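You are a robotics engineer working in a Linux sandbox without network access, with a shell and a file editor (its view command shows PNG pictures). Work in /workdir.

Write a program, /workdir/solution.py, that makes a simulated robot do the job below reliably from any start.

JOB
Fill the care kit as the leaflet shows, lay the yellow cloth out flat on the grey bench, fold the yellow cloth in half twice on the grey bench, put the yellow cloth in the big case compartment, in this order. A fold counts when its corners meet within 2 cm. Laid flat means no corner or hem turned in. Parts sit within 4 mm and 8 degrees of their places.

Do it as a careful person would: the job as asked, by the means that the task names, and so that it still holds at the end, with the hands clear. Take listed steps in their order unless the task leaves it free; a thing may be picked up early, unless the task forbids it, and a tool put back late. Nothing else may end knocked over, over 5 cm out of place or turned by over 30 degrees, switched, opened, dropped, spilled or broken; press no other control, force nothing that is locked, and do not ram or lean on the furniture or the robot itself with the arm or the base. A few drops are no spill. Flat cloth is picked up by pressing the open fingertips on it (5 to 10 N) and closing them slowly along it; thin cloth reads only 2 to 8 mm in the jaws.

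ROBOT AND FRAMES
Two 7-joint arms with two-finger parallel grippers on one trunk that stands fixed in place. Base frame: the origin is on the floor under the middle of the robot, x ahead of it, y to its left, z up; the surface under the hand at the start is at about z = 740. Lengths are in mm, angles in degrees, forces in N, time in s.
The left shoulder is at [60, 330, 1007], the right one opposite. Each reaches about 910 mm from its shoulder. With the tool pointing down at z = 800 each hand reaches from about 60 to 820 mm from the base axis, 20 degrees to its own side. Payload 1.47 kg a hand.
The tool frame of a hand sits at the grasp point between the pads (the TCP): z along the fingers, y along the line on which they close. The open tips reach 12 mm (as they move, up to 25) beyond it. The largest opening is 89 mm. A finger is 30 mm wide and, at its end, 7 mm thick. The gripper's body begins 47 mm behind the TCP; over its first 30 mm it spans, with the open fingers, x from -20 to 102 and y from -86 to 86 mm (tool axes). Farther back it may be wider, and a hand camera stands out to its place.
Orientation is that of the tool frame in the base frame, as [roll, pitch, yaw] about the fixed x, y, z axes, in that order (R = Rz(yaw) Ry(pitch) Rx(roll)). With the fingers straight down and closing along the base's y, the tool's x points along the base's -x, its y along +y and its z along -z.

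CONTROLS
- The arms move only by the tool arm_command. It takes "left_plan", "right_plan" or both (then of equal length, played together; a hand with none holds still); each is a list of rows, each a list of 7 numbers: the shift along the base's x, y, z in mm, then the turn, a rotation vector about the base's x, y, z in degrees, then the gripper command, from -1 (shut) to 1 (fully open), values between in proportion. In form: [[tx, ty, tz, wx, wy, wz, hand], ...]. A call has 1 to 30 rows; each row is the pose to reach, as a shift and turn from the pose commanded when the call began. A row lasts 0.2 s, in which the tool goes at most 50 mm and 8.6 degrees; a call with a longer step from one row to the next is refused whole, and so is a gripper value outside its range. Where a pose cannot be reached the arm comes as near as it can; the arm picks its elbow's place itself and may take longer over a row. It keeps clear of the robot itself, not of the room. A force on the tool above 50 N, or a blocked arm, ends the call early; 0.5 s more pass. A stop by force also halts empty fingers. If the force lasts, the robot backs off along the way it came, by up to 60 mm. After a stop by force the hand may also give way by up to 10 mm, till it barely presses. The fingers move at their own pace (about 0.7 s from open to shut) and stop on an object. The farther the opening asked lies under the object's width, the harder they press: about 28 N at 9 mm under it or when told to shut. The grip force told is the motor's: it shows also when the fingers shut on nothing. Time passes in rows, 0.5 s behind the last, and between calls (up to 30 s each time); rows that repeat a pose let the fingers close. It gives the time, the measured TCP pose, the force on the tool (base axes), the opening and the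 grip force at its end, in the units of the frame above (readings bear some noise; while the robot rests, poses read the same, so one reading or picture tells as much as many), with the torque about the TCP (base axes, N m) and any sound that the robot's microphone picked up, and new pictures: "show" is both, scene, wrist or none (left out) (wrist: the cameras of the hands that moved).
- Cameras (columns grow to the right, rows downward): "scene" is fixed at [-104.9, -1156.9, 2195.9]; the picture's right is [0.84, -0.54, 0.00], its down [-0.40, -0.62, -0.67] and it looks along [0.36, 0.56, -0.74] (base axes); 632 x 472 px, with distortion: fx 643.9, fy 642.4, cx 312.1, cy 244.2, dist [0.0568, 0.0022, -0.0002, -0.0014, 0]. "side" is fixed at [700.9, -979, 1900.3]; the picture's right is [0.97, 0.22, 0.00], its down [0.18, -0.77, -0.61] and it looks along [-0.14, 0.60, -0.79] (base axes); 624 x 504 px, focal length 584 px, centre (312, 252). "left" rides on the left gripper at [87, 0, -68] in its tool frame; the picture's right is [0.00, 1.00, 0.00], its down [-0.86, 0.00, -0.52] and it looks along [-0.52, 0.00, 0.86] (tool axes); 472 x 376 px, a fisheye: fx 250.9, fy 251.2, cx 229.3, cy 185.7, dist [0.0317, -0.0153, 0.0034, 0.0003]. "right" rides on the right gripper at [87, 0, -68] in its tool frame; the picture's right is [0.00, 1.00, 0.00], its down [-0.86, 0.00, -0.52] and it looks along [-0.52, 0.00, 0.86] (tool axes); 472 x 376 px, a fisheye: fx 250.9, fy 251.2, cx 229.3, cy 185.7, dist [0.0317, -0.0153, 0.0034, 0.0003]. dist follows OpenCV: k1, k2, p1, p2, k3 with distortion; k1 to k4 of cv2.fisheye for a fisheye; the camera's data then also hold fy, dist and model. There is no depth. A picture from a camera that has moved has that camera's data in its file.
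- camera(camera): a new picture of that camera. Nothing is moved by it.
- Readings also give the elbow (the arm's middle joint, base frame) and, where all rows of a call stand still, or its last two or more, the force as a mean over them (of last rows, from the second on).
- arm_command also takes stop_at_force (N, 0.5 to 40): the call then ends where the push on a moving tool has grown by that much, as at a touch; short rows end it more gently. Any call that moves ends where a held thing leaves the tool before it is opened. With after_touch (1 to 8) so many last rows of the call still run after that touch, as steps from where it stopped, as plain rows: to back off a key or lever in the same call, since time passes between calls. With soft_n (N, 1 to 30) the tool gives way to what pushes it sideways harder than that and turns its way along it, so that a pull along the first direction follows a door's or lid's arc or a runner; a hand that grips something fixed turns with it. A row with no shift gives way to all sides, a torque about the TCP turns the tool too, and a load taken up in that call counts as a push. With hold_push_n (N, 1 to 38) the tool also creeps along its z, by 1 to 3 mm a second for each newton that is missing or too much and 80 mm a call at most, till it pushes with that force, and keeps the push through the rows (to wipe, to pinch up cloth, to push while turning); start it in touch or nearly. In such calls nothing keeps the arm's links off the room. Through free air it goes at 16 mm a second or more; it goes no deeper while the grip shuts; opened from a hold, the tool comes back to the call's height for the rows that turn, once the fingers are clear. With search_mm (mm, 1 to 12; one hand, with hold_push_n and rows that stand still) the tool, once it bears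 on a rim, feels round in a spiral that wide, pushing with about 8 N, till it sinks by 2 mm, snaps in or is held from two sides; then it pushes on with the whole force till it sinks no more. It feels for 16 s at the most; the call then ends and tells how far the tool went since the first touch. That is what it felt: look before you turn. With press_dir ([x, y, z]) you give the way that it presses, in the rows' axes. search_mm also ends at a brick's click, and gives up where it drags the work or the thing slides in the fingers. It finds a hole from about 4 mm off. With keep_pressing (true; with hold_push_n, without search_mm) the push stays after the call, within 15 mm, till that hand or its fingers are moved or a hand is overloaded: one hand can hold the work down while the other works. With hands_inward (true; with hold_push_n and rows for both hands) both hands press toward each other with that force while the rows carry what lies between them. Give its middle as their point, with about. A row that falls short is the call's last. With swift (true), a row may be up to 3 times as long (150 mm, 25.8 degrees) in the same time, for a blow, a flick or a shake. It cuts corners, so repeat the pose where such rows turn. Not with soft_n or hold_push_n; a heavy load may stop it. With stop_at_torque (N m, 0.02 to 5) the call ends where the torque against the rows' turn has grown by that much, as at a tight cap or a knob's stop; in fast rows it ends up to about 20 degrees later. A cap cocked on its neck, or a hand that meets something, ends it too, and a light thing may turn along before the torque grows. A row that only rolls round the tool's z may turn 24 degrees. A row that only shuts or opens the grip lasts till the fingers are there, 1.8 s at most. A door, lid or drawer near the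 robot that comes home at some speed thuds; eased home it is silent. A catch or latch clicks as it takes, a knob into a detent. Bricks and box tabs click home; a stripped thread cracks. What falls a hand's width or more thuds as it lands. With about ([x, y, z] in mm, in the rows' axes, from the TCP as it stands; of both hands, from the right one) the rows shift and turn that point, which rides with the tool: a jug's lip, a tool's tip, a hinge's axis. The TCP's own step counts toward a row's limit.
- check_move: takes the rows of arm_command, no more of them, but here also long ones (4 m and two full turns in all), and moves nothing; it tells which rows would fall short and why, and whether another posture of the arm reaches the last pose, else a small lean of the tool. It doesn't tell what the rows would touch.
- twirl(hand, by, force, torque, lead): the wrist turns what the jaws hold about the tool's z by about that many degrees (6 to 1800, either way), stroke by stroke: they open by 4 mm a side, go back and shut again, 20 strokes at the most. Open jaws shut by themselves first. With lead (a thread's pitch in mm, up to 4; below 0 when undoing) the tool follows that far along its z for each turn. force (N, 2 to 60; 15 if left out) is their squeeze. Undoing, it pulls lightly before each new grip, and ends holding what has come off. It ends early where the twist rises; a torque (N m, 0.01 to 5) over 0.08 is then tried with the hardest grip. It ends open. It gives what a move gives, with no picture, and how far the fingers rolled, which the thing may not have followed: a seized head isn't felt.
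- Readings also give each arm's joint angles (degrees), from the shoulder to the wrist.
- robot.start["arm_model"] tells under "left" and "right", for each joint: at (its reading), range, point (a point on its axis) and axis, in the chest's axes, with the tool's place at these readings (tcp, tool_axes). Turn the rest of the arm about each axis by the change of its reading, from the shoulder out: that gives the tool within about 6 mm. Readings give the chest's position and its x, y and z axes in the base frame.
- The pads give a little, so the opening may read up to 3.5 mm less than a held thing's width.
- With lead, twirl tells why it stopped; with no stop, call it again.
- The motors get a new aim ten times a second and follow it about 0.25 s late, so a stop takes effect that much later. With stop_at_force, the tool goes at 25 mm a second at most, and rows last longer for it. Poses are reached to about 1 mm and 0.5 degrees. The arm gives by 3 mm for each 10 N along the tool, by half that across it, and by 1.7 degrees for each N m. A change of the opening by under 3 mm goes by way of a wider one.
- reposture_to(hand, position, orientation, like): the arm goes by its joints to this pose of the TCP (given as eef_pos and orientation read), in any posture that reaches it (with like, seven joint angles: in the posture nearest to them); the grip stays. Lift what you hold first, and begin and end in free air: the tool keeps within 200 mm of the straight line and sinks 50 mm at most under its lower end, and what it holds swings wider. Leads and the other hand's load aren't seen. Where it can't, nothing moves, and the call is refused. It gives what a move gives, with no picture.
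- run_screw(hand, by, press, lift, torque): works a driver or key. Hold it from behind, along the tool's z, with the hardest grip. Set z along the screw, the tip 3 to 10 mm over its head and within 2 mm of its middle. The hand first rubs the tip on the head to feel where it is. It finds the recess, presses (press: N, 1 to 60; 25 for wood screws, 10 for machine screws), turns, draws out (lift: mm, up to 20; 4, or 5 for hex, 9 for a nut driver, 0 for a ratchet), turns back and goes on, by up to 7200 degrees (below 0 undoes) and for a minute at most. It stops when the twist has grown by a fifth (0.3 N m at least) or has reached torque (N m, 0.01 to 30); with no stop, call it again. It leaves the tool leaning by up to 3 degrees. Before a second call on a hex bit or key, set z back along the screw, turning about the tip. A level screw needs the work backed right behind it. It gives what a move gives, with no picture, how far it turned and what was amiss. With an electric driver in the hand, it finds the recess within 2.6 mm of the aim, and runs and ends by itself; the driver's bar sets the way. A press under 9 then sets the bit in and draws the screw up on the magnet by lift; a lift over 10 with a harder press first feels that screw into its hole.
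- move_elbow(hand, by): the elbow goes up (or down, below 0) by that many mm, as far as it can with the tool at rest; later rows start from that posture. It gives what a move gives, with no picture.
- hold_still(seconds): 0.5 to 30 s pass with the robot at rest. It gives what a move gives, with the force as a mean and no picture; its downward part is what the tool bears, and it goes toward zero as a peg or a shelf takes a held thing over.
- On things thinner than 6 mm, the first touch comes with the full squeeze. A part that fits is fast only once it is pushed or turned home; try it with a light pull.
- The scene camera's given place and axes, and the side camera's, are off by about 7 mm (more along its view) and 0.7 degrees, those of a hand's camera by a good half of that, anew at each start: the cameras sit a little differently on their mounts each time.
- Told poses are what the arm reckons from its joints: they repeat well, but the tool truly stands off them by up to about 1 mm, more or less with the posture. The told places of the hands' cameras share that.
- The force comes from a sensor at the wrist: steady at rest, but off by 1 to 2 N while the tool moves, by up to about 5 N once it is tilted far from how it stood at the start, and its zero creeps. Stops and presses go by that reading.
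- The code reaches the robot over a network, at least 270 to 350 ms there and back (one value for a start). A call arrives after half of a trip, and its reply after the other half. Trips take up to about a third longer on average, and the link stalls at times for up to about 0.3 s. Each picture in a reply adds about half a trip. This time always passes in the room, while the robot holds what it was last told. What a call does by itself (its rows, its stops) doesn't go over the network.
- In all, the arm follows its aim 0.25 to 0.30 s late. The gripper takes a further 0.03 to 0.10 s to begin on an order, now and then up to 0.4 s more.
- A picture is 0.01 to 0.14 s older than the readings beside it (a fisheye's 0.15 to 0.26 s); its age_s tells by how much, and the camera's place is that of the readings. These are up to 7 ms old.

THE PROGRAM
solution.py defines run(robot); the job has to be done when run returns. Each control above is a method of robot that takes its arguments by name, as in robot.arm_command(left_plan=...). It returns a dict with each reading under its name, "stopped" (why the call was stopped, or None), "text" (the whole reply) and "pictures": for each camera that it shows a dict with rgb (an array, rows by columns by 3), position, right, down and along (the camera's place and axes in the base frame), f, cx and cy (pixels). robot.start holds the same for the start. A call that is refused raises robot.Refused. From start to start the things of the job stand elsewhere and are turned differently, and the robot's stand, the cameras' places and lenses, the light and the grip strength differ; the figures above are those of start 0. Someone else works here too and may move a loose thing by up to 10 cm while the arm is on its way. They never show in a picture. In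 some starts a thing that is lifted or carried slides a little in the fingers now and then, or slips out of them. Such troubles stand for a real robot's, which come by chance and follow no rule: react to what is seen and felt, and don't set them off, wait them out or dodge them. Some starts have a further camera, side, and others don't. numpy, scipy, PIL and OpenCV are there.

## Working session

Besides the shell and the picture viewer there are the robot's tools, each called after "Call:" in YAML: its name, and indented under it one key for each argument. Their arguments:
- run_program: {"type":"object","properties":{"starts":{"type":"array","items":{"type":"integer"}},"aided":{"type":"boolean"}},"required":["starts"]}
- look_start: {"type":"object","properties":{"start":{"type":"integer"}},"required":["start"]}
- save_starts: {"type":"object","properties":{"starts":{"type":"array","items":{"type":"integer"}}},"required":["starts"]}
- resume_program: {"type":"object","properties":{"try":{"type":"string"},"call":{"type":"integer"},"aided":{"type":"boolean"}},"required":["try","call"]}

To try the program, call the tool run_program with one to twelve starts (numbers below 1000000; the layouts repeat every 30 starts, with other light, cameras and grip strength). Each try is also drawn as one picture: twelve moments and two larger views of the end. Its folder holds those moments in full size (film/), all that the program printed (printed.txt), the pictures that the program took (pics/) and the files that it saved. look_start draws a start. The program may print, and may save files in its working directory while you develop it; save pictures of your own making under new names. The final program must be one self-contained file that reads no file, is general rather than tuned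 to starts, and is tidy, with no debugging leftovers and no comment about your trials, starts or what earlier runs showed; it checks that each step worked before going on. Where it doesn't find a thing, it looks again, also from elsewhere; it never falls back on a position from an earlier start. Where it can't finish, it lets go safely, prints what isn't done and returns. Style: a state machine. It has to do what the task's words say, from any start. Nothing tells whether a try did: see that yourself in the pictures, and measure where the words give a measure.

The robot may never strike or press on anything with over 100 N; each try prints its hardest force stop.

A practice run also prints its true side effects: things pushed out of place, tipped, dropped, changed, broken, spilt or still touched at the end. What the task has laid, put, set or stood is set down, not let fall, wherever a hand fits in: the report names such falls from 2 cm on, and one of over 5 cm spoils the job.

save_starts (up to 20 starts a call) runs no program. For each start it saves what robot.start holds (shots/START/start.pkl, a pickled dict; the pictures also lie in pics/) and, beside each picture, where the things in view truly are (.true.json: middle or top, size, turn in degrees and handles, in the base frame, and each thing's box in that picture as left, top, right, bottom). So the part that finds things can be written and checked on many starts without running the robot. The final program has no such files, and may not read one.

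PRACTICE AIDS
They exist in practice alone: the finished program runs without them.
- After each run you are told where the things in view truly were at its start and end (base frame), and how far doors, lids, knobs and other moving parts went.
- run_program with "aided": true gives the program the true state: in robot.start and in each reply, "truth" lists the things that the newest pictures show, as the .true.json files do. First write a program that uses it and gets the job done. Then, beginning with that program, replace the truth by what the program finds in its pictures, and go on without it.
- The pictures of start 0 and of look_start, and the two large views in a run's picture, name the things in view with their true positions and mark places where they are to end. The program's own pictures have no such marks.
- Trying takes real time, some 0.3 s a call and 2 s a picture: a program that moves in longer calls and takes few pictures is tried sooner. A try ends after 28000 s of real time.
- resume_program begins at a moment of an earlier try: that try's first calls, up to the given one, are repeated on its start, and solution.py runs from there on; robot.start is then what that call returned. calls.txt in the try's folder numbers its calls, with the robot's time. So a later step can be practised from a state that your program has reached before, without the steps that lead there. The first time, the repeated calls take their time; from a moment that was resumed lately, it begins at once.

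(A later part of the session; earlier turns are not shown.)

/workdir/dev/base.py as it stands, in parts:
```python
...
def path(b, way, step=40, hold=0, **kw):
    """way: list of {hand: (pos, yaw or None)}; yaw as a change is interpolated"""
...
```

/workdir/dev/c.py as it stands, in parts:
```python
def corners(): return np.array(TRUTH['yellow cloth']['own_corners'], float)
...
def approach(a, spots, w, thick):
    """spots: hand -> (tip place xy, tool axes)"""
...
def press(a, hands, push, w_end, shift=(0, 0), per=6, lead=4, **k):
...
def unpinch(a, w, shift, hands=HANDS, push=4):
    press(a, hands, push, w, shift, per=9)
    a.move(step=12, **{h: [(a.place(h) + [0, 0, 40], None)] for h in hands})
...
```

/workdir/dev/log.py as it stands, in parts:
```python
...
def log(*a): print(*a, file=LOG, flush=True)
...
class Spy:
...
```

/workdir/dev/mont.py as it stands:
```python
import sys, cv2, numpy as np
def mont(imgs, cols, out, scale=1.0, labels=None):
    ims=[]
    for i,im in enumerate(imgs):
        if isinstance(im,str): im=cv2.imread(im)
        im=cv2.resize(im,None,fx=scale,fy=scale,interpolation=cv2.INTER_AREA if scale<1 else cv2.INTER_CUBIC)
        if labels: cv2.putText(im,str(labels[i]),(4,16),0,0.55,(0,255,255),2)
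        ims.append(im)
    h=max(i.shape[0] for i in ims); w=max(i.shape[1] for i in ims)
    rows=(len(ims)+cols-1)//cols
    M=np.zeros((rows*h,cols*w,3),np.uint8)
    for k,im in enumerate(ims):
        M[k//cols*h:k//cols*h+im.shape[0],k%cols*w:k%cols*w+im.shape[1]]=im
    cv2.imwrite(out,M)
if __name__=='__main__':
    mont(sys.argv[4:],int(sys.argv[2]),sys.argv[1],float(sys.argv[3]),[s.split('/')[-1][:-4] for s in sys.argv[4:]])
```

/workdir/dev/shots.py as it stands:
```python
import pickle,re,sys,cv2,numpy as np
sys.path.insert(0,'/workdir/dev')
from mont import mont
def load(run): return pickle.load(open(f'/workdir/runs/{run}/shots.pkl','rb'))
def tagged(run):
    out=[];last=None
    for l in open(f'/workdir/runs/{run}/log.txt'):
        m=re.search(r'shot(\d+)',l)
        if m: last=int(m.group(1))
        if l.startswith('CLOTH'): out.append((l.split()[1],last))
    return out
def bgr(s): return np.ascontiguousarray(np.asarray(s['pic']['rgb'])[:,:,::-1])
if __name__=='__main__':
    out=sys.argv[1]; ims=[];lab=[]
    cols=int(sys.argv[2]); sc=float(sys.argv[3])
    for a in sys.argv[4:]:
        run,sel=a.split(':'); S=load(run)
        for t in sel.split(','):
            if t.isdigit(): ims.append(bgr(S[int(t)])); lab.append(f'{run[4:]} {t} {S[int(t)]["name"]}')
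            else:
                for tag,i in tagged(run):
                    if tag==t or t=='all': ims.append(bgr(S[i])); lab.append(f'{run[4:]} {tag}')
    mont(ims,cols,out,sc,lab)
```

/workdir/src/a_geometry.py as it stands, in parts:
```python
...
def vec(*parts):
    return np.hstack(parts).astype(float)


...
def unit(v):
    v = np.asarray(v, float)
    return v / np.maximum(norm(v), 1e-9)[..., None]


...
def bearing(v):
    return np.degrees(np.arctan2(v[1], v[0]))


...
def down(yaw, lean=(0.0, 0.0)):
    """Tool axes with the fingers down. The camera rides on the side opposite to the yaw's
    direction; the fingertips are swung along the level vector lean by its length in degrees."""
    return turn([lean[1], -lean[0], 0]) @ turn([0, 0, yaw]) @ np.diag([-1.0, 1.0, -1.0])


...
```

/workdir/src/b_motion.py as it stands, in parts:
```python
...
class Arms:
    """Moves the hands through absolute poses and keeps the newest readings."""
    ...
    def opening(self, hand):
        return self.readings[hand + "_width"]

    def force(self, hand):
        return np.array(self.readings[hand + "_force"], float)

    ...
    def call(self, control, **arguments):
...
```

Call:
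run_program:
  starts: [1,3,4,5,6,12,16,19,20,21,24,25]
  aided: true

```text
start 1: the program ran to its end; ended at 180 s after 66 calls; force stops 0; side effects: care cloth is still touched; picture: runs/022_start1/film.png
truly, at the start (base frame, mm): wax tin middle [666.0, -120.0, 765.0], turned 135.0 degrees; round sponge middle [628.0, -496.0, 763.0], turned -73.0 degrees; oil bottle middle [732.0, -401.0, 773.0], turned 121.0 degrees; grease tub middle [589.0, -260.0, 770.0], turned -153.0 degrees; paint bottle middle [686.0, -326.0, 777.0], turned -105.0 degrees; saddle brush middle [673.0, -247.0, 768.0], turned 124.0 degrees; yellow cloth middle [558.0, 264.0, 755.0], its own corners [[452.0, 201.0, 741.0], [540.0, 260.0, 741.0], [669.0, 381.0, 741.0], [609.0, 181.0, 741.0]], 27% lying open; grey bench top [685.0, -100.0, 740.0], turned -90.0 degrees; big case compartment top [443.0, -237.0, 757.0], turned -90.0 degrees; care kit case middle [443.0, -300.0, 767.0], turned -90.0 degrees
truly, at the end (base frame, mm): wax tin middle [666.0, -120.0, 765.0], turned 135.0 degrees; round sponge middle [628.0, -496.0, 763.0], turned -73.0 degrees; oil bottle middle [732.0, -401.0, 773.0], turned 121.0 degrees; grease tub middle [589.0, -260.0, 770.0], turned -153.0 degrees; paint bottle middle [686.0, -326.0, 777.0], turned -105.0 degrees; saddle brush middle [673.0, -247.0, 768.0], turned 124.0 degrees; yellow cloth middle [484.0, 59.0, 742.0], its own corners [[322.0, 132.0, 741.0], [339.0, 130.0, 742.0], [645.0, 131.0, 747.0], [640.0, 131.0, 741.0]], 51% lying open; grey bench top [685.0, -100.0, 740.0], turned -90.0 degrees; big case compartment top [443.0, -237.0, 757.0], turned -90.0 degrees; care kit work board middle [515.0, -300.0,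 746.0], turned -90.0 degrees; care kit case middle [443.0, -300.0, 767.0], turned -90.0 degrees; care kit leaflet middle [840.0, -307.0, 873.0], turned -90.0 degrees

start 3: the program ran to its end; ended at 219 s after 80 calls; force stops 0; side effects: care cloth is still touched; picture: runs/022_start3/film.png
truly, at the start (base frame, mm): wax tin middle [533.0, -95.0, 765.0], turned 174.0 degrees; round sponge middle [491.0, -457.0, 755.0], turned -22.0 degrees; oil bottle middle [550.0, -432.0, 790.0], turned 93.0 degrees; grease tub middle [639.0, -154.0, 758.0], turned -89.0 degrees; paint bottle middle [477.0, -335.0, 777.0], turned 71.0 degrees; saddle brush middle [576.0, -334.0, 768.0], turned 103.0 degrees; yellow cloth middle [539.0, 314.0, 758.0], its own corners [[412.0, 306.0, 742.0], [515.0, 314.0, 741.0], [658.0, 398.0, 741.0], [546.0, 247.0, 741.0]], 25% lying open; grey bench top [585.0, -50.0, 740.0], turned -90.0 degrees; big case compartment top [343.0, -187.0, 757.0], turned -90.0 degrees; care kit work board middle [415.0, -250.0, 746.0], turned -90.0 degrees; care kit case middle [343.0, -250.0, 767.0], turned -90.0 degrees; care kit leaflet middle [766.0, -254.0, 873.0], turned -94.0 degrees
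truly, at the end (base frame, mm): wax tin middle [533.0, -95.0, 765.0], turned 174.0 degrees; round sponge middle [491.0, -457.0, 755.0], turned -22.0 degrees; oil bottle middle [550.0, -432.0, 790.0], turned 93.0 degrees; grease tub middle [639.0, -154.0, 758.0], turned -89.0 degrees; paint bottle middle [477.0, -335.0, 777.0], turned 71.0 degrees; saddle brush middle [576.0, -334.0, 768.0], turned 103.0 degrees; yellow cloth middle [389.0, -109.0, 781.0], its own corners [[429.0, -61.0, 747.0], [417.0, -66.0, 775.0], [443.0, -55.0, 773.0], [464.0, -61.0, 750.0]], 20% lying open; grey bench top [585.0, -50.0, 740.0], turned -90.0 degrees; big case compartment top [343.0, -187.0, 757.0], turned -90.0 degrees; care kit case middle [343.0, -250.0, 767.0], turned -90.0 degrees; care kit work board middle [415.0, -250.0, 746.0], turned -90.0 degrees

start 4: the program ran to its end; ended at 127 s after 47 calls; force stops 0; side effects: none; picture: runs/022_start4/film.png
truly, at the start (base frame, mm): wax tin middle [552.0, -156.0, 762.0], turned 34.0 degrees; round sponge middle [491.0, -241.0, 767.0], turned -101.0 degrees; oil bottle middle [591.0, -254.0, 790.0], turned -176.0 degrees; grease tub middle [487.0, -371.0, 770.0], turned -72.0 degrees; paint bottle middle [551.0, -482.0, 777.0], turned -5.0 degrees; saddle brush middle [537.0, -560.0, 764.0], turned -109.0 degrees; yellow cloth middle [502.0, 257.0, 758.0], its own corners [[388.0, 267.0, 741.0], [478.0, 241.0, 745.0], [630.0, 296.0, 741.0], [515.0, 183.0, 741.0]], 22% lying open; grey bench top [585.0, -150.0, 740.0], turned -90.0 degrees; big case compartment top [343.0, -287.0, 757.0], turned -90.0 degrees; care kit leaflet middle [761.0, -368.0, 873.0], turned -87.0 degrees; care kit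 work board middle [415.0, -350.0, 746.0], turned -90.0 degrees; care kit case middle [343.0, -350.0, 767.0], turned -90.0 degrees
truly, at the end (base frame, mm): wax tin middle [552.0, -156.0, 762.0], turned 34.0 degrees; round sponge middle [491.0, -241.0, 767.0], turned -101.0 degrees; oil bottle middle [591.0, -254.0, 790.0], turned -176.0 degrees; grease tub middle [487.0, -371.0, 770.0], turned -72.0 degrees; paint bottle middle [551.0, -482.0, 777.0], turned -5.0 degrees; saddle brush middle [537.0, -560.0, 764.0], turned -109.0 degrees; yellow cloth middle [418.0, 8.0, 742.0], its own corners [[258.0, 81.0, 741.0], [265.0, 82.0, 743.0], [574.0, 81.0, 743.0], [576.0, 81.0, 741.0]], 51% lying open; grey bench top [585.0, -150.0, 740.0], turned -90.0 degrees; big case compartment top [343.0, -287.0, 757.0], turned -90.0 degrees; care kit work board middle [415.0, -350.0, 746.0], turned -90.0 degrees; care kit case middle [343.0, -350.0, 767.0], turned -90.0 degrees; care kit leaflet middle [761.0, -368.0, 873.0], turned -87.0 degrees

start 5: the program ran to its end; ended at 213 s after 73 calls; force stops 0; side effects: care cloth is still touched; picture: runs/022_start5/film.png
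truly, at the start (base frame, mm): wax tin middle [540.0, -28.0, 753.0], turned -110.0 degrees; round sponge middle [612.0, -126.0, 762.0], turned 171.0 degrees; oil bottle middle [548.0, -485.0, 778.0], turned 65.0 degrees; grease tub middle [508.0, -368.0, 770.0], turned -171.0 degrees; paint bottle middle [474.0, -457.0, 765.0], turned 141.0 degrees; saddle brush middle [532.0, -237.0, 768.0], turned 177.0 degrees; yellow cloth middle [500.0, 364.0, 757.0], its own corners [[380.0, 367.0, 741.0], [478.0, 355.0, 741.0], [642.0, 427.0, 741.0], [497.0, 283.0, 740.0]], 27% lying open; grey bench top [585.0, -50.0, 740.0], turned -90.0 degrees; big case compartment top [343.0, -187.0, 757.0], turned -90.0 degrees; care kit work board middle [415.0, -250.0, 746.0], turned -90.0 degrees; care kit case middle [343.0, -250.0, 767.0], turned -90.0 degrees; care kit leaflet middle [769.0, -227.0, 873.0], turned -86.0 degrees
truly, at the end (base frame, mm): wax tin middle [540.0, -31.0, 753.0], turned -107.0 degrees; round sponge middle [612.0, -126.0, 762.0], turned 171.0 degrees; oil bottle middle [548.0, -485.0, 778.0], turned 65.0 degrees; grease tub middle [508.0, -368.0, 770.0], turned -171.0 degrees; paint bottle middle [474.0, -457.0, 765.0], turned 141.0 degrees; saddle brush middle [532.0, -237.0, 768.0], turned 177.0 degrees; yellow cloth middle [376.0, -177.0, 772.0], its own corners [[467.0, -143.0, 775.0], [441.0, -116.0, 767.0], [424.0, -84.0, 763.0], [472.0, -159.0, 771.0]], 26% lying open; grey bench top [585.0, -50.0, 740.0], turned -90.0 degrees; big case compartment top [343.0, -187.0, 757.0], turned -90.0 degrees; care kit case middle [343.0, -250.0, 767.0], turned -90.0 degrees; care kit work board middle [415.0, -250.0, 746.0], turned -90.0 degrees

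start 6: the program ran to its end; ended at 201 s after 70 calls; force stops 0; side effects: none; picture: runs/022_start6/film.png
truly, at the start (base frame, mm): wax tin middle [528.0, -167.0, 765.0], turned 108.0 degrees; round sponge middle [522.0, -251.0, 767.0], turned -178.0 degrees; oil bottle middle [486.0, -462.0, 790.0], turned 59.0 degrees; grease tub middle [581.0, -248.0, 770.0], turned 63.0 degrees; paint bottle middle [591.0, -313.0, 777.0], turned -32.0 degrees; saddle brush middle [577.0, -424.0, 768.0], turned -14.0 degrees; yellow cloth middle [458.0, 273.0, 758.0], its own corners [[339.0, 258.0, 741.0], [446.0, 262.0, 741.0], [582.0, 349.0, 741.0], [474.0, 198.0, 741.0]], 24% lying open; grey bench top [585.0, -150.0, 740.0], turned -90.0 degrees; big case compartment top [343.0, -287.0, 757.0], turned -90.0 degrees; care kit work board middle [415.0, -350.0, 746.0], turned -90.0 degrees; care kit case middle [343.0, -350.0, 767.0], turned -90.0 degrees
truly, at the end (base frame, mm): wax tin middle [528.0, -167.0, 765.0], turned 108.0 degrees; round sponge middle [522.0, -251.0, 767.0], turned -178.0 degrees; oil bottle middle [486.0, -462.0, 790.0], turned 59.0 degrees; grease tub middle [581.0, -248.0, 770.0], turned 63.0 degrees; paint bottle middle [591.0, -313.0, 777.0], turned -32.0 degrees; saddle brush middle [577.0, -424.0, 768.0], turned -14.0 degrees; yellow cloth middle [419.0, 7.0, 742.0], its own corners [[261.0, 83.0, 741.0], [269.0, 82.0, 742.0], [579.0, 81.0, 746.0], [560.0, 77.0, 741.0]], 49% lying open; grey bench top [585.0, -150.0, 740.0], turned -90.0 degrees; big case compartment top [343.0, -287.0, 757.0], turned -90.0 degrees; care kit work board middle [415.0, -350.0, 746.0], turned -90.0 degrees; care kit leaflet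 middle [774.0, -333.0, 873.0], turned -95.0 degrees; care kit case middle [343.0, -350.0, 767.0], turned -90.0 degrees

start 12: the program ran to its end; ended at 204 s after 71 calls; force stops 0; side effects: none; picture: runs/022_start12/film.png
truly, at the start (base frame, mm): wax tin middle [606.0, -134.0, 765.0], turned 7.0 degrees; round sponge middle [580.0, -456.0, 760.0], turned 163.0 degrees; oil bottle middle [536.0, -247.0, 790.0], turned -133.0 degrees; grease tub middle [537.0, -192.0, 770.0], turned 89.0 degrees; paint bottle middle [668.0, -384.0, 765.0], turned -93.0 degrees; saddle brush middle [623.0, -250.0, 768.0], turned -90.0 degrees; yellow cloth middle [521.0, 290.0, 759.0], its own corners [[396.0, 292.0, 743.0], [503.0, 299.0, 741.0], [674.0, 318.0, 741.0], [466.0, 239.0, 746.0]], 27% lying open; grey bench top [635.0, -50.0, 740.0], turned -90.0 degrees; big case compartment top [393.0, -187.0, 757.0], turned -90.0 degrees; care kit work board middle [465.0, -250.0, 746.0], turned -90.0 degrees; care kit case middle [393.0, -250.0, 767.0], turned -90.0 degrees; care kit leaflet middle [825.0, -250.0, 873.0], turned -85.0 degrees
truly, at the end (base frame, mm): wax tin middle [606.0, -134.0, 765.0], turned 7.0 degrees; round sponge middle [580.0, -456.0, 760.0], turned 163.0 degrees; oil bottle middle [536.0, -247.0, 790.0], turned -133.0 degrees; grease tub middle [537.0, -192.0, 770.0], turned 89.0 degrees; paint bottle middle [668.0, -384.0, 765.0], turned -93.0 degrees; saddle brush middle [623.0, -250.0, 768.0], turned -90.0 degrees; yellow cloth middle [434.0, 103.0, 742.0], its own corners [[279.0, 171.0, 741.0], [286.0, 168.0, 748.0], [587.0, 167.0, 742.0], [588.0, 171.0, 741.0]], 48% lying open; grey bench top [635.0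, -50.0, 740.0], turned -90.0 degrees; big case compartment top [393.0, -187.0, 757.0], turned -90.0 degrees; care kit work board middle [465.0, -250.0, 746.0], turned -90.0 degrees; care kit case middle [393.0, -250.0, 767.0], turned -90.0 degrees

start 16: the program ran to its end; ended at 167 s after 65 calls; force stops 0; side effects: none; picture: runs/022_start16/film.png
truly, at the start (base frame, mm): wax tin middle [547.0, -180.0, 765.0], turned 94.0 degrees; round sponge middle [505.0, -310.0, 767.0], turned -90.0 degrees; oil bottle middle [574.0, -448.0, 790.0], turned 82.0 degrees; grease tub middle [493.0, -370.0, 770.0], turned -25.0 degrees; paint bottle middle [502.0, -507.0, 777.0], turned 165.0 degrees; saddle brush middle [599.0, -291.0, 768.0], turned -79.0 degrees; yellow cloth middle [484.0, 216.0, 760.0], its own corners [[381.0, 152.0, 741.0], [468.0, 211.0, 740.0], [572.0, 340.0, 741.0], [494.0, 154.0, 741.0]], 27% lying open; grey bench top [585.0, -150.0, 740.0], turned -90.0 degrees; big case compartment top [343.0, -287.0, 757.0], turned -90.0 degrees; care kit work board middle [415.0, -350.0, 746.0], turned -90.0 degrees; care kit case middle [343.0, -350.0, 767.0], turned -90.0 degrees; care kit leaflet middle [744.0, -346.0, 873.0], turned -90.0 degrees
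truly, at the end (base frame, mm): wax tin middle [547.0, -180.0, 765.0], turned 94.0 degrees; round sponge middle [505.0, -310.0, 767.0], turned -90.0 degrees; oil bottle middle [574.0, -448.0, 790.0], turned 82.0 degrees; grease tub middle [493.0, -370.0, 770.0], turned -25.0 degrees; paint bottle middle [502.0, -507.0, 777.0], turned 165.0 degrees; saddle brush middle [599.0, -291.0, 768.0], turned -79.0 degrees; yellow cloth middle [418.0, 7.0, 742.0], its own corners [[260.0, 79.0, 743.0], [271.0, 80.0, 742.0], [580.0, 82.0, 745.0], [570.0, 80.0, 741.0]], 50% lying open; grey bench top [585.0, -150.0, 740.0], turned -90.0 degrees; big case compartment top [343.0, -287.0, 757.0], turned -90.0 degrees; care kit work board middle [415.0, -350.0, 746.0], turned -90.0 degrees; care kit leaflet middle [744.0, -346.0, 873.0], turned -90.0 degrees; care kit case middle [343.0, -350.0, 767.0], turned -90.0 degrees

start 19: the program ran to its end; ended at 233 s after 80 calls; force stops 0; side effects: care cloth is still touched; picture: runs/022_start19/film.png
truly, at the start (base frame, mm): wax tin middle [584.0, -144.0, 765.0], turned -56.0 degrees; round sponge middle [500.0, -148.0, 767.0], turned 120.0 degrees; oil bottle middle [598.0, -476.0, 778.0], turned -40.0 degrees; grease tub middle [511.0, -33.0, 758.0], turned 94.0 degrees; paint bottle middle [548.0, -339.0, 777.0], turned -58.0 degrees; saddle brush middle [573.0, -250.0, 768.0], turned -90.0 degrees; yellow cloth middle [487.0, 308.0, 760.0], its own corners [[376.0, 277.0, 741.0], [467.0, 297.0, 741.0], [626.0, 398.0, 741.0], [470.0, 259.0, 751.0]], 26% lying open; grey bench top [585.0, -50.0, 740.0], turned -90.0 degrees; big case compartment top [343.0, -187.0, 757.0], turned -90.0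 degrees; care kit work board middle [415.0, -250.0, 746.0], turned -90.0 degrees; care kit case middle [343.0, -250.0, 767.0], turned -90.0 degrees; care kit leaflet middle [782.0, -236.0, 873.0], turned -97.0 degrees
truly, at the end (base frame, mm): wax tin middle [576.0, -145.0, 765.0], turned -55.0 degrees; round sponge middle [492.0, -151.0, 767.0], turned 121.0 degrees; oil bottle middle [598.0, -476.0, 778.0], turned -40.0 degrees; grease tub middle [512.0, -34.0, 758.0], turned 95.0 degrees; paint bottle middle [546.0, -341.0, 777.0], turned -57.0 degrees; saddle brush middle [568.0, -251.0, 768.0], turned -88.0 degrees; yellow cloth middle [381.0, -200.0, 775.0], its own corners [[434.0, -176.0, 758.0], [388.0, -104.0, 758.0], [429.0, -96.0, 783.0], [473.0, -216.0, 753.0]], 27% lying open; grey bench top [585.0, -50.0, 740.0], turned -90.0 degrees; big case compartment top [337.0, -194.0, 757.0], turned -88.0 degrees; care kit case middle [338.0, -257.0, 767.0], turned -88.0 degrees; care kit work board middle [410.0, -255.0, 746.0], turned -88.0 degrees

start 20: the program ran to its end; ended at 262 s after 97 calls; force stops 0; side effects: none; picture: runs/022_start20/film.png
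truly, at the start (base frame, mm): wax tin middle [551.0, -145.0, 765.0], turned 41.0 degrees; round sponge middle [648.0, -159.0, 767.0], turned -23.0 degrees; oil bottle middle [708.0, -380.0, 755.0], turned -99.0 degrees; grease tub middle [550.0, -290.0, 770.0], turned -90.0 degrees; paint bottle middle [590.0, -379.0, 777.0], turned 33.0 degrees; saddle brush middle [634.0, -475.0, 755.0], turned 179.0 degrees; yellow cloth middle [576.0, 307.0, 758.0], its own corners [[466.0, 282.0, 741.0], [554.0, 315.0, 741.0], [694.0, 396.0, 741.0], [618.0, 220.0, 741.0]], 26% lying open; grey bench top [635.0, -50.0, 740.0], turned -90.0 degrees; big case compartment top [393.0, -187.0, 757.0], turned -90.0 degrees; care kit case middle [393.0, -250.0, 767.0], turned -90.0 degrees
truly, at the end (base frame, mm): wax tin middle [551.0, -145.0, 765.0], turned 41.0 degrees; round sponge middle [648.0, -159.0, 767.0], turned -23.0 degrees; oil bottle middle [708.0, -380.0, 755.0], turned -99.0 degrees; grease tub middle [550.0, -290.0, 770.0], turned -90.0 degrees; paint bottle middle [590.0, -379.0, 777.0], turned 33.0 degrees; saddle brush middle [634.0, -475.0, 755.0], turned 179.0 degrees; yellow cloth middle [415.0, -127.0, 779.0], its own corners [[447.0, -37.0, 781.0], [436.0, -81.0, 789.0], [451.0, -67.0, 797.0], [529.0, -116.0, 753.0]], 23% lying open; grey bench top [635.0, -50.0, 740.0], turned -90.0 degrees; big case compartment top [393.0, -187.0, 757.0], turned -90.0 degrees; care kit case middle [393.0, -250.0, 767.0], turned -90.0 degrees; care kit work board middle [465.0, -250.0, 746.0], turned -90.0 degrees

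start 21: the program ran to its end; ended at 100 s after 33 calls; force stops 0; side effects: none; picture: runs/022_start21/film.png
truly, at the start (base frame, mm): wax tin middle [565.0, -175.0, 765.0], turned -90.0 degrees; round sponge middle [544.0, -83.0, 755.0], turned 103.0 degrees; oil bottle middle [633.0, -537.0, 755.0], turned -174.0 degrees; grease tub middle [542.0, -468.0, 770.0], turned 81.0 degrees; paint bottle middle [630.0, -166.0, 777.0], turned -107.0 degrees; saddle brush middle [577.0, -234.0, 768.0], turned 179.0 degrees; yellow cloth middle [513.0, 282.0, 760.0], its own corners [[418.0, 224.0, 741.0], [502.0, 265.0, 740.0], [571.0, 411.0, 741.0], [509.0, 238.0, 750.0]], 18% lying open; grey bench top [635.0, -100.0, 740.0], turned -90.0 degrees; big case compartment top [393.0, -237.0, 757.0], turned -90.0 degrees; care kit case middle [393.0, -300.0, 767.0], turned -90.0 degrees; care kit work board middle [465.0, -300.0, 746.0], turned -90.0 degrees
truly, at the end (base frame, mm): wax tin middle [565.0, -175.0, 765.0], turned -90.0 degrees; round sponge middle [544.0, -83.0, 755.0], turned 103.0 degrees; oil bottle middle [633.0, -537.0, 755.0], turned -174.0 degrees; grease tub middle [542.0, -468.0, 770.0], turned 81.0 degrees; paint bottle middle [630.0, -166.0, 777.0], turned -107.0 degrees; saddle brush middle [577.0, -234.0, 768.0], turned 179.0 degrees; yellow cloth middle [587.0, 109.0, 741.0], its own corners [[441.0, -61.0, 741.0], [446.0, 233.0, 741.0], [734.0, 273.0, 741.0], [751.0, -38.0, 744.0]], 96% lying open; grey bench top [635.0, -100.0, 740.0], turned -90.0 degrees; big case compartment top [393.0, -237.0, 757.0], turned -90.0 degrees; care kit leaflet middle [838.0, -319.0, 873.0], turned -90.0 degrees; care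 kit work board middle [465.0, -300.0, 746.0], turned -90.0 degrees

start 24: the program ran to its end; ended at 145 s after 53 calls; force stops 0; side effects: care cloth is still touched; picture: runs/022_start24/film.png
truly, at the start (base frame, mm): wax tin middle [570.0, -134.0, 753.0], turned -48.0 degrees; round sponge middle [644.0, -263.0, 767.0], turned 75.0 degrees; oil bottle middle [669.0, -464.0, 778.0], turned -173.0 degrees; grease tub middle [551.0, -366.0, 770.0], turned -96.0 degrees; paint bottle middle [569.0, -425.0, 777.0], turned -123.0 degrees; saddle brush middle [623.0, -350.0, 768.0], turned -90.0 degrees; yellow cloth middle [535.0, 198.0, 760.0], its own corners [[416.0, 183.0, 741.0], [525.0, 190.0, 741.0], [621.0, 301.0, 741.0], [529.0, 127.0, 741.0]], 26% lying open; grey bench top [635.0, -150.0, 740.0], turned -90.0 degrees; big case compartment top [393.0, -287.0, 757.0], turned -90.0 degrees; care kit work board middle [465.0, -350.0, 746.0], turned -90.0 degrees; care kit case middle [393.0, -350.0, 767.0], turned -90.0 degrees; care kit leaflet middle [810.0, -355.0, 873.0], turned -90.0 degrees
truly, at the end (base frame, mm): wax tin middle [606.0, -131.0, 753.0], turned -119.0 degrees; round sponge middle [644.0, -264.0, 767.0], turned 75.0 degrees; oil bottle middle [669.0, -464.0, 778.0], turned -173.0 degrees; grease tub middle [551.0, -367.0, 770.0], turned -96.0 degrees; paint bottle middle [569.0, -426.0, 777.0], turned -123.0 degrees; saddle brush middle [623.0, -351.0, 768.0], turned -90.0 degrees; yellow cloth middle [436.0, 9.0, 742.0], its own corners [[280.0, 81.0, 741.0], [279.0, 80.0, 741.0], [592.0, 76.0, 752.0], [594.0, 80.0, 741.0]], 50% lying open; grey bench top [635.0, -150.0, 740.0], turned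 -90.0 degrees; big case compartment top [394.0, -288.0, 757.0], turned -90.0 degrees; care kit work board middle [465.0, -351.0, 746.0], turned -90.0 degrees; care kit case middle [393.0, -351.0, 767.0], turned -90.0 degrees; care kit leaflet middle [810.0, -355.0, 873.0], turned -90.0 degrees

start 25: the program ran to its end; ended at 140 s after 55 calls; force stops 0; side effects: none; picture: runs/022_start25/film.png
truly, at the start (base frame, mm): wax tin middle [499.0, -96.0, 765.0], turned -166.0 degrees; round sponge middle [505.0, -210.0, 767.0], turned -90.0 degrees; oil bottle middle [576.0, -479.0, 778.0], turned -178.0 degrees; grease tub middle [585.0, -157.0, 770.0], turned 63.0 degrees; paint bottle middle [506.0, -463.0, 752.0], turned 174.0 degrees; saddle brush middle [621.0, -265.0, 756.0], turned -85.0 degrees; yellow cloth middle [459.0, 304.0, 759.0], its own corners [[354.0, 242.0, 741.0], [439.0, 294.0, 741.0], [529.0, 440.0, 741.0], [490.0, 216.0, 741.0]], 29% lying open; grey bench top [585.0, -50.0, 740.0], turned -90.0 degrees; big case compartment top [343.0, -187.0, 757.0], turned -90.0 degrees; care kit work board middle [415.0, -250.0, 746.0], turned -90.0 degrees; care kit case middle [343.0, -250.0, 767.0], turned -90.0 degrees; care kit leaflet middle [758.0, -267.0, 873.0], turned -92.0 degrees
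truly, at the end (base frame, mm): wax tin middle [499.0, -96.0, 765.0], turned -166.0 degrees; round sponge middle [505.0, -210.0, 767.0], turned -90.0 degrees; oil bottle middle [576.0, -479.0, 778.0], turned -178.0 degrees; grease tub middle [585.0, -157.0, 770.0], turned 63.0 degrees; paint bottle middle [506.0, -463.0, 752.0], turned 174.0 degrees; saddle brush middle [621.0, -265.0, 756.0], turned -85.0 degrees; yellow cloth middle [458.0, 246.0, 752.0], its own corners [[349.0, 260.0, 741.0], [434.0, 295.0, 741.0], [628.0, 336.0, 748.0], [486.0, 60.0, 741.0]], 51% lying open; grey bench top [585.0, -50.0, 740.0], turned -90.0 degrees; big case compartment top [343.0, -187.0, 757.0], turned -90.0 degrees; care kit work board middle [415.0, -250.0, 746.0], turned -90.0 degrees; care kit case middle [343.0, -250.0, 767.0], turned -90.0 degrees; care kit leaflet middle [758.0, -267.0, 873.0], turned -92.0 degrees
```

```bash
cd /workdir; cat > dev/sum.py <<'E'
import sys,re,glob
for d in sorted(glob.glob(f'/workdir/runs/{sys.argv[1]}_start*'),key=lambda s:int(s.split('start')[1])):
    out=[]
    for l in open(d+'/log.txt'):
        p=l.split()
        if l.startswith('CLOTH'): out.append(f'{p[1]}:{p[-2]}')
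        elif l.startswith('GAP'): out.append('G'+','.join(re.findall(r': (\d+)',l)))
        elif l.startswith('WIDTH'): out.append('w'+''.join(p[1:]))
        elif l.startswith(('VARIANT','TROUBLE','SPAN')): out.append(p[0][0]+'('+' '.join(p[1:])[:70]+')')
    print(d.split('start')[1],' '.join(out))
E
python3 dev/sum.py 022; for s in 1 4 6 12 24; do tail -n 2 runs/022_start$s/log.txt | cut -c1-420; done
```

```text
1 w[0.0] missed:0.27 w[1.6] fetched:0.47 w[2.0,0.0] missed:0.43 w[2.0,1.6] S(265.30066347135977) flat1:0.93 V(smooth 0) smoothA:0.98 w[2.0,2.0] T(the left hand fell short)
3 w[1.5] fetched:0.53 w[2.0,2.0] S(263.3036390396535) flat1:0.93 V(smooth 0) smoothA:0.97 smoothB:0.98 w[2.0,2.0] fold1:0.49 G312,310,9,7,318,304 V(44 5 20) w[1.5] w[2.0] hang2:0.3 fold2:0.32 G106,14,129,171,142,159 V(carry 22) w[2.0,0.0] T(the left hand fell short)
4 w[1.6] fetched:0.55 w[1.9,1.6] S(274.4011412244964) flat1:0.96 V(smooth 0) smoothA:0.99 w[1.9,1.9] T(the left hand fell short)
5 w[8.3] fetched:0.6 w[2.2,1.4] S(264.8006646963777) flat1:0.94 V(smooth 0) smoothA:0.98 w[2.2,2.2] fold1:0.51 G317,308,10,5,318,307 V(56 3 20) w[2.9] w[11.2] hang2:0.26 fold2:0.27 G21,15,49,39,52,31 V(carry 22) w[2.2,2.2] T(the left hand fell short)
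6 w[1.8] fetched:0.63 w[2.1,1.8] S(279.70028001386345) flat1:0.86 V(smooth 0) smoothA:0.92 smoothB:0.92 smoothA:0.97 smoothB:0.98 w[2.1,2.1] T(the left hand fell short)
12 w[2.0] fetched:0.44 w[2.0,2.0] S(277.7014275607368) flat1:0.87 V(smooth 0) smoothA:0.94 smoothB:0.96 smoothA:0.98 w[2.0,2.0] fold1:0.5 G315,310,9,3,316,309 V(44 5 -1) w[25.2] T(the right hand fell short)
16 w[2.1] fetched:0.52 w[2.1,0.0] missed:0.5 w[2.1,2.1] S(262.1000745990199) flat1:0.89 V(smooth 1) smoothA:0.97 smoothB:0.97 w[2.1,2.1] T(the left hand fell short)
19 w[2.7] fetched:0.49 w[2.1,2.1] S(273.70028602059034) flat1:0.9 V(smooth 1) smoothA:0.95 smoothB:0.97 w[2.1,2.1] fold1:0.49 G309,305,10,8,315,299 V(44 5 20) w[2.1] w[3.3] hang2:0.24 fold2:0.26 G19,27,21,9,21,25 V(carry 32) w[2.1,2.1] T(the left hand fell short)
20 w[0.0] missed:0.28 w[1.6] fetched:0.52 w[2.0,0.0] missed:0.5 w[2.0,1.6] S(261.51168198790873) flat1:0.93 V(smooth 1) smoothA:1.0 w[2.0,2.0] fold1:0.49 G313,307,13,8,320,300 V(44 5 40) w[2.0] w[10.9] hang2:0.31 fold2:0.31 G105,21,43,146,51,147 V(carry 42) w[3.5,0.0] hang3:0.21 case:0.23 G117,22,46,102,34,105
21 w[1.6] fetched:0.46 w[2.4,1.6] S(261.20187125093264) flat1:0.81 V(smooth 1) T(the left hand fell short)
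24 w[1.9] fetched:0.27 w[1.5,1.5] S(272.7001614638929) flat1:0.89 V(smooth 1) smoothA:0.97 smoothB:0.99 w[1.9,1.9] T(the left hand fell short)
25 w[1.5] fetched:0.48 w[2.1,0.0] missed:0.48 w[2.1,0.0] missed:0.5 w[2.1,0.0] missed:0.49 S(323.80001516070314) flat1:0.51 T(not flat)
  #66 [180.2 r4] arm_com   L [623.3, -19.7, 768.3] y179 j7 38 w16.0 F[0.4, 0.6, 2.2] R [351.1, -24.8, 776.9] y-0 j7 -174 w16.0 F[-0.1, -0.1, 0.0]  left hand out of reach, approached as far as the arm can: row 1 (row 1: the arm is stretched; short by 11.0 mm and 0.0 degrees)
TROUBLE the left hand fell short
  #47 [126.8 r3] arm_com   L [556.2, -85.7, 827.4] y-180 j7 45 w16.0 F[0.3, 0.2, 0.4] R [281.7, -87.4, 849.4] y-0 j7 -105 w16.0 F[0.4, -0.2, -0.6]  left hand out of reach, approached as far as the arm can: row 2 (row 2: the arm is stretched; short by 23.0 mm and 0.0 degrees)
TROUBLE the left hand fell short
  #70 [201.0 r3] arm_com   L [555.5, -87.1, 815.3] y-180 j7 47 w16.1 F[0.5, -1.2, 1.0] R [283.1, -87.6, 827.5] y0 j7 -99 w16.1 F[-0.1, 0.1, -0.4]  left hand out of reach, approached as far as the arm can: row 1 (row 1: the arm is stretched; short by 12.0 mm and 0.0 degrees)
TROUBLE the left hand fell short
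  #71 [203.3 r2] arm_com   R [436.8, 84.0, 833.6] y90 j7 122 w56.4 F[0.6, -0.1, -0.3]  right hand out of reach, approached as far as the arm can: row 2 (row 2: the arm would meet the other arm; short by 22.0 mm and 0.0 degrees)
TROUBLE the right hand fell short
  #53 [144.6 r7] arm_com   L [572.8, -73.3, 777.0] y180 j7 42 w15.9 F[-0.3, 0.1, 0.3] R [300.8, -79.1, 785.8] y-0 j7 -103 w15.9 F[-0.6, -0.2, -0.2]  left hand out of reach, approached as far as the arm can: row 2 (row 2: the arm is stretched; short by 11.0 mm and 0.0 degrees)
TROUBLE the left hand fell short
```

```bash
cd /workdir; python3 dev/shots.py v/a.png 4 0.8 022_start3:smoothB,fold1,hang2,fold2 022_start5:smoothA,fold1,hang2,fold2 022_start19:smoothB,fold1,hang2,fold2 022_start20:smoothA,fold1,hang2,fold2; tail -n 12 runs/022_start19/log.txt | cut -c1-330; tail -n 3 runs/022_start5/log.txt | cut -c1-400;  tail -n 2 runs/022_start21/log.txt | cut -c1-400
```

```text
GAP fold2 {'03': 19, '12': 27, '01': 21, '23': 9, '02': 21, '13': 25}
VARIANT carry 32
  #73 [211.0 r4] arm_com   L [343.9, 226.4, 880.1] y-91 j7 62 w48.0 F[-0.2, -0.3, -0.2] R [339.5, -34.6, 879.7] y89 j7 132 w48.0 F[-0.1, 0.0, 0.2] 
  #74 [213.5 r4] arm_com   L [342.5, 158.9, 791.1] y-91 j7 68 w48.0 F[0.4, -0.2, 0.0] R [340.9, 32.0, 791.2] y89 j7 161 w48.0 F[0.2, 0.1, 0.1] 
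  #75 [215.0 r4] arm_com   L [342.7, 158.7, 768.8] y-91 j7 67 w48.0 F[0.1, -0.2, 0.4] R [340.1, 33.5, 769.2] y89 j7 163 w48.0 F[0.1, 0.2, 0.3] 
  #76 [218.6 r19] arm_com   L [366.5, 158.3, 768.5] y-91 j7 65 w5.7 F[-1.0, -0.5, 3.3] R [363.7, 33.5, 766.8] y89 j7 161 w5.1 F[-1.1, 0.5, 4.1] 
  #77 [220.2 r10] arm_com   L [366.2, 158.2, 788.6] y-91 j7 66 w2.1 F[0.3, -0.2, 0.0] R [363.6, 32.3, 786.1] y89 j7 159 w2.1 F[0.2, 0.1, 0.3] 
WIDTH [2.1, 2.1]
  #78 [222.9 r15] arm_com   L [366.8, 158.7, 964.5] y-91 j7 72 w2.1 F[0.2, -0.1, 0.2] R [363.7, 32.5, 964.6] y89 j7 142 w2.1 F[0.1, -0.1, 0.0] 
  #79 [226.3 r23] arm_com  shot13 L [438.4, -124.0, 961.8] y-90 j7 105 w2.1 F[0.8, -0.8, 0.0] R [438.2, -250.5, 962.3] y90 j7 96 w2.1 F[0.0, -0.2, -0.1] 
  #80 [232.8 r41] arm_com   L [299.0, -124.4, 800.6] y-90 j7 144 w2.1 F[1.6, -0.5, 0.1] R [303.8, -249.1, 802.6] y91 j7 163 w2.1 F[-0.1, -0.1, 0.0]  right hand out of reach, approached as far as the arm can: row 15 (row 15: the arm would meet the robot's body; short by 6.0 mm and 1.0 degrees)
TROUBLE the left hand fell short
  #72 [206.0 r19] arm_com  shot12 L [439.1, -124.2, 967.2] y-90 j7 105 w2.2 F[-0.3, 0.7, 0.7] R [438.3, -250.7, 967.9] y90 j7 96 w2.2 F[-0.1, 0.5, -0.3] 
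  #73 [212.6 r41] arm_com   L [292.7, -122.2, 800.4] y-90 j7 141 w2.2 F[0.0, 0.4, 1.0] R [298.8, -249.9, 803.0] y90 j7 166 w2.2 F[0.1, 0.5, -0.1]  right hand out of reach, approached as far as the arm can: row 15 (row 15: joint 4 at its end (1 is at the shoulder); short by 7.0 mm and 1.0 degrees)
TROUBLE the left hand fell short
  #33 [99.5 r2] arm_com   L [719.8, 243.0, 849.4] y-135 j7 53 w49.6 F[-0.3, -0.2, -0.4] R [719.7, -39.0, 825.6] y135 j7 66 w49.6 F[0.2, 0.3, 0.0]  right hand out of reach, approached as far as the arm can: row 2 (row 2: the arm is stretched; short by 24.0 mm and 0.0 degrees)
TROUBLE the left hand fell short
```

View /workdir/v/a.png

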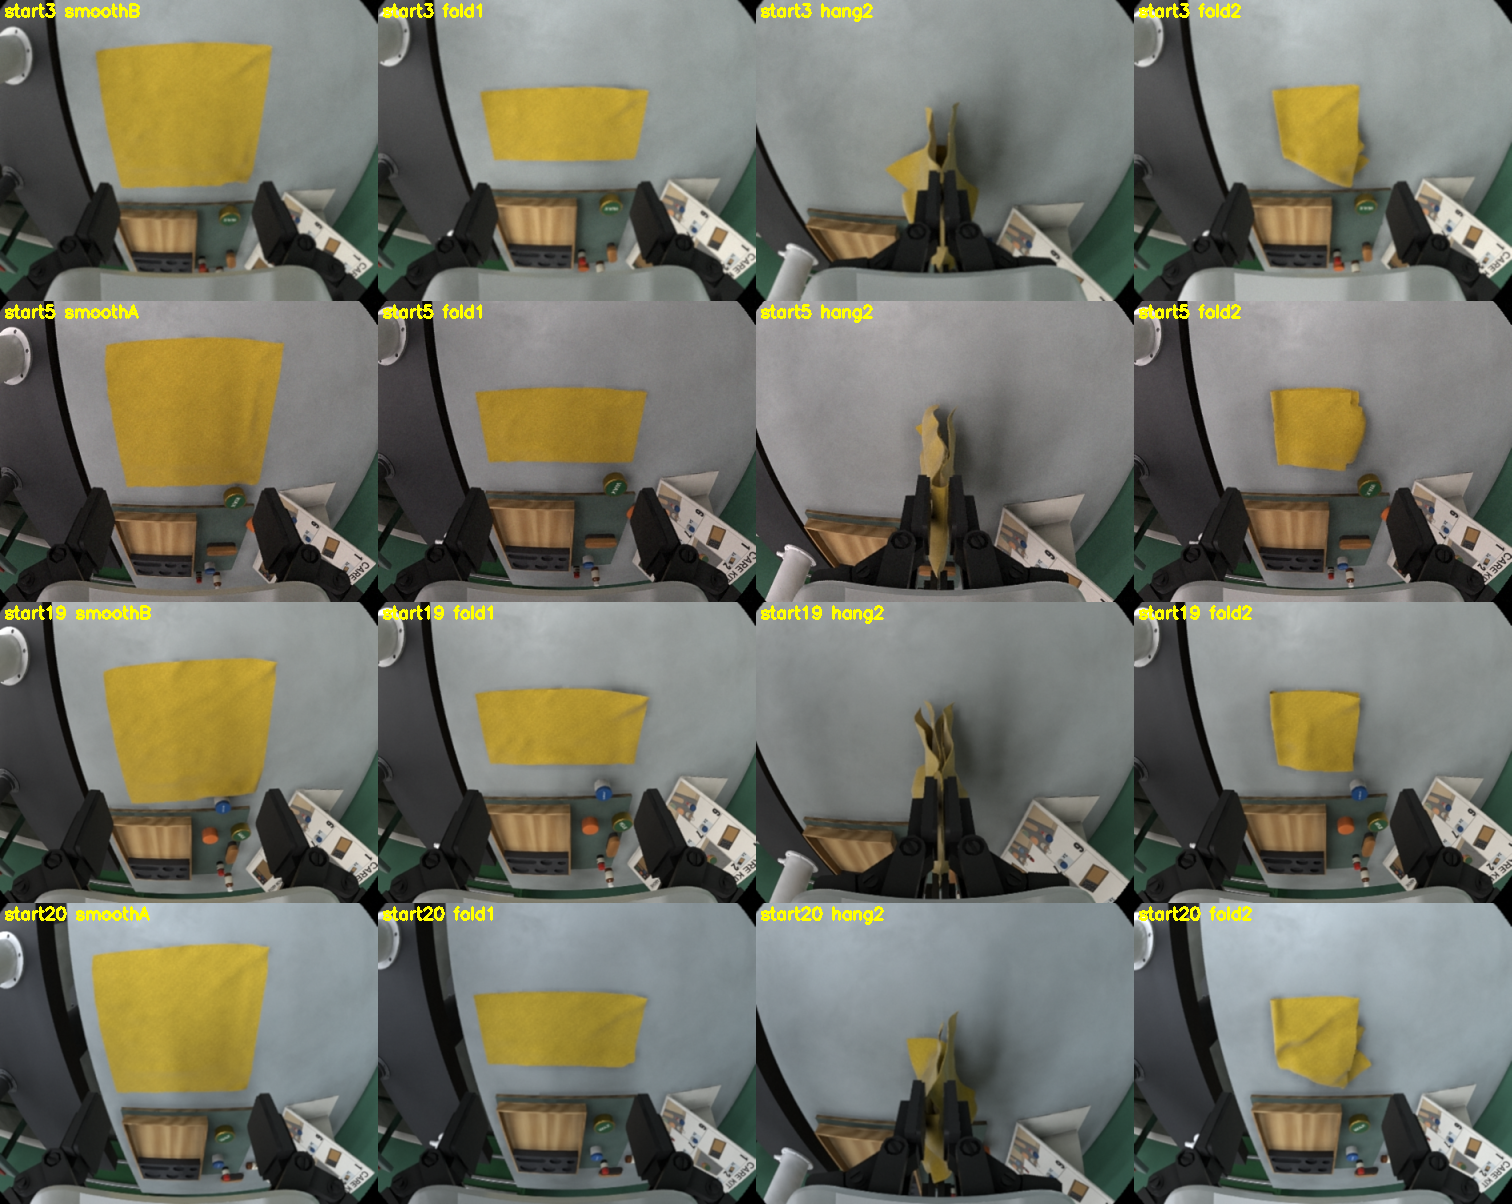

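```bash
cd /workdir; grep -n -B2 'CLOTH fold1' runs/022_start3/log.txt | cut -c1-200; grep -B2 'CLOTH fold1' runs/022_start5/log.txt | cut -c1-200;  grep -B2 'CLOTH fold1' runs/022_start20/log.txt | cut -c1-200
cat > dev/e15.py <<'E'
def work(robot):
    a = Arms(Spy(robot)); a.call('camera', camera='left')
    c = corners()[:, :2]; v = unit(c[2] + c[3] - c[0] - c[1]); n = vec(v[1], -v[0]); e = c.mean(0); b = bearing(-n)
    for push, w in ((5, 70), (1.5, 70), (14, 70)):
        approach(a, {'left': (e + n * 16, down(b + 180))}, w, 2)
        a.call('camera', camera='left'); c0 = corners()
        for k, to in enumerate((60, 48, 36, 22, 0)):
            press(a, ['left'], push, to, lead=4 if k == 0 else 0, show='wrist'); d = corners() - c0
            log('STEP', push, a.opening('left'), 'bottom', d[0, 0], -d[3, 0], 'top', d[1, 0], -d[2, 0], a.force('left')[2])
        unpinch(a, w + 6, (0, 0), ['left'], push=5)
E
./mk e15
```

```text
64-  #55 [150.9 r5] arm_com   L [420.3, 179.8, 1021.1] y-90 j7 118 w88.7 F[0.2, 0.3, -0.2] R [420.0, -179.6, 979.8] y-0 j7 -156 w16.0 F[0.3, 0.2, 0.1] 
65-  #56 [None r2] camera left shot8 
66:CLOTH fold1 [[262, 181, 741], [270, 180, 746], [580, 181, 745], [574, 181, 741]] 0.49 750.0
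  #48 [143.2 r5] arm_com   L [420.1, 180.0, 1020.6] y-90 j7 112 w88.9 F[-0.6, 0.1, 0.3] R [419.9, -179.3, 980.8] y0 j7 -158 w15.8 F[-0.2, 0.2, 0.1] 
  #49 [None r2] camera left shot7 
CLOTH fold1 [[257, 181, 741], [267, 180, 742], [575, 182, 748], [574, 182, 743]] 0.51 750.0
  #68 [183.3 r4] arm_com   L [438.5, 181.5, 1020.9] y-90 j7 126 w88.9 F[0.0, 0.3, 0.1] R [438.6, -180.1, 979.8] y0 j7 -160 w16.0 F[0.4, 0.8, 0.1] 
  #69 [None r2] camera left shot9 
CLOTH fold1 [[276, 182, 744], [289, 180, 742], [596, 179, 750], [589, 176, 747]] 0.49 756.0
```

Call:
resume_program:
  try: "022_start3"
  call: 56
  aided: true

```text
start 3: the program ran to its end; ended at 226 s after 31 calls; force stops 0; side effects: none; picture: runs/023_start3/film.png
truly, at the start (base frame, mm): wax tin middle [533.0, -95.0, 765.0], turned 174.0 degrees; round sponge middle [491.0, -457.0, 755.0], turned -22.0 degrees; oil bottle middle [550.0, -432.0, 790.0], turned 93.0 degrees; grease tub middle [639.0, -154.0, 758.0], turned -89.0 degrees; paint bottle middle [477.0, -335.0, 777.0], turned 71.0 degrees; saddle brush middle [576.0, -334.0, 768.0], turned 103.0 degrees; yellow cloth middle [539.0, 314.0, 758.0], its own corners [[412.0, 306.0, 742.0], [515.0, 314.0, 741.0], [658.0, 398.0, 741.0], [546.0, 247.0, 741.0]], 25% lying open; grey bench top [585.0, -50.0, 740.0], turned -90.0 degrees; big case compartment top [343.0, -187.0, 757.0], turned -90.0 degrees; care kit work board middle [415.0, -250.0, 746.0], turned -90.0 degrees; care kit case middle [343.0, -250.0, 767.0], turned -90.0 degrees; care kit leaflet middle [766.0, -254.0, 873.0], turned -94.0 degrees
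truly, at the end (base frame, mm): wax tin middle [533.0, -95.0, 765.0], turned 174.0 degrees; round sponge middle [491.0, -457.0, 755.0], turned -22.0 degrees; oil bottle middle [550.0, -432.0, 790.0], turned 93.0 degrees; grease tub middle [639.0, -154.0, 758.0], turned -89.0 degrees; paint bottle middle [477.0, -335.0, 777.0], turned 71.0 degrees; saddle brush middle [576.0, -334.0, 768.0], turned 103.0 degrees; yellow cloth middle [421.0, 111.0, 742.0], its own corners [[266.0, 184.0, 741.0], [283.0, 187.0, 746.0], [569.0, 188.0, 744.0], [564.0, 189.0, 741.0]], 51% lying open; grey bench top [585.0, -50.0, 740.0], turned -90.0 degrees; big case compartment top [343.0, -187.0, 757.0], turned -90.0 degrees; care kit work board middle [415.0, -250.0, 746.0], turned -90.0 degrees; care kit case middle [343.0, -250.0, 767.0], turned -90.0 degrees; care kit leaflet middle [766.0, -254.0, 873.0], turned -94.0 degrees
```

```bash
cd /workdir; grep STEP runs/023_start3/log.txt; python3 - <<'E'
import sys; sys.path.insert(0,'dev')
from shots import *
S=[s for s in load('023_start3') if s['name']=='left']
ims=[cv2.resize(bgr(s)[115:255,140:320],None,fx=1.5,fy=1.5,interpolation=cv2.INTER_CUBIC) for s in S[-18:]]
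mont(ims,6,'v/a.png',1.0,['']*18)
E
```

```text
STEP 5 58.8 bottom 8.0 3.0 top 8.0 5.0 3.6
STEP 5 46.8 bottom 16.0 10.0 top 15.0 11.0 3.6
STEP 5 34.9 bottom 22.0 16.0 top 22.0 18.0 3.7
STEP 5 20.4 bottom 27.0 23.0 top 29.0 27.0 6.0
STEP 5 11.2 bottom 28.0 30.0 top 33.0 34.0 5.4
STEP 1.5 60.4 bottom 5.0 2.0 top 4.0 3.0 2.3
STEP 1.5 46.8 bottom 11.0 10.0 top 11.0 11.0 2.2
STEP 1.5 34.3 bottom 18.0 17.0 top 18.0 18.0 2.1
STEP 1.5 20.7 bottom 24.0 23.0 top 24.0 24.0 2.2
STEP 1.5 3.2 bottom 24.0 30.0 top 30.0 31.0 2.1
STEP 14 61.5 bottom 15.0 5.0 top 15.0 6.0 13.0
STEP 14 51.2 bottom 27.0 21.0 top 27.0 19.0 10.9
STEP 14 38.1 bottom 31.0 25.0 top 33.0 21.0 13.1
STEP 14 21.6 bottom 31.0 24.0 top 34.0 20.0 13.5
STEP 14 8.3 bottom 32.0 23.0 top 35.0 19.0 14.9
```

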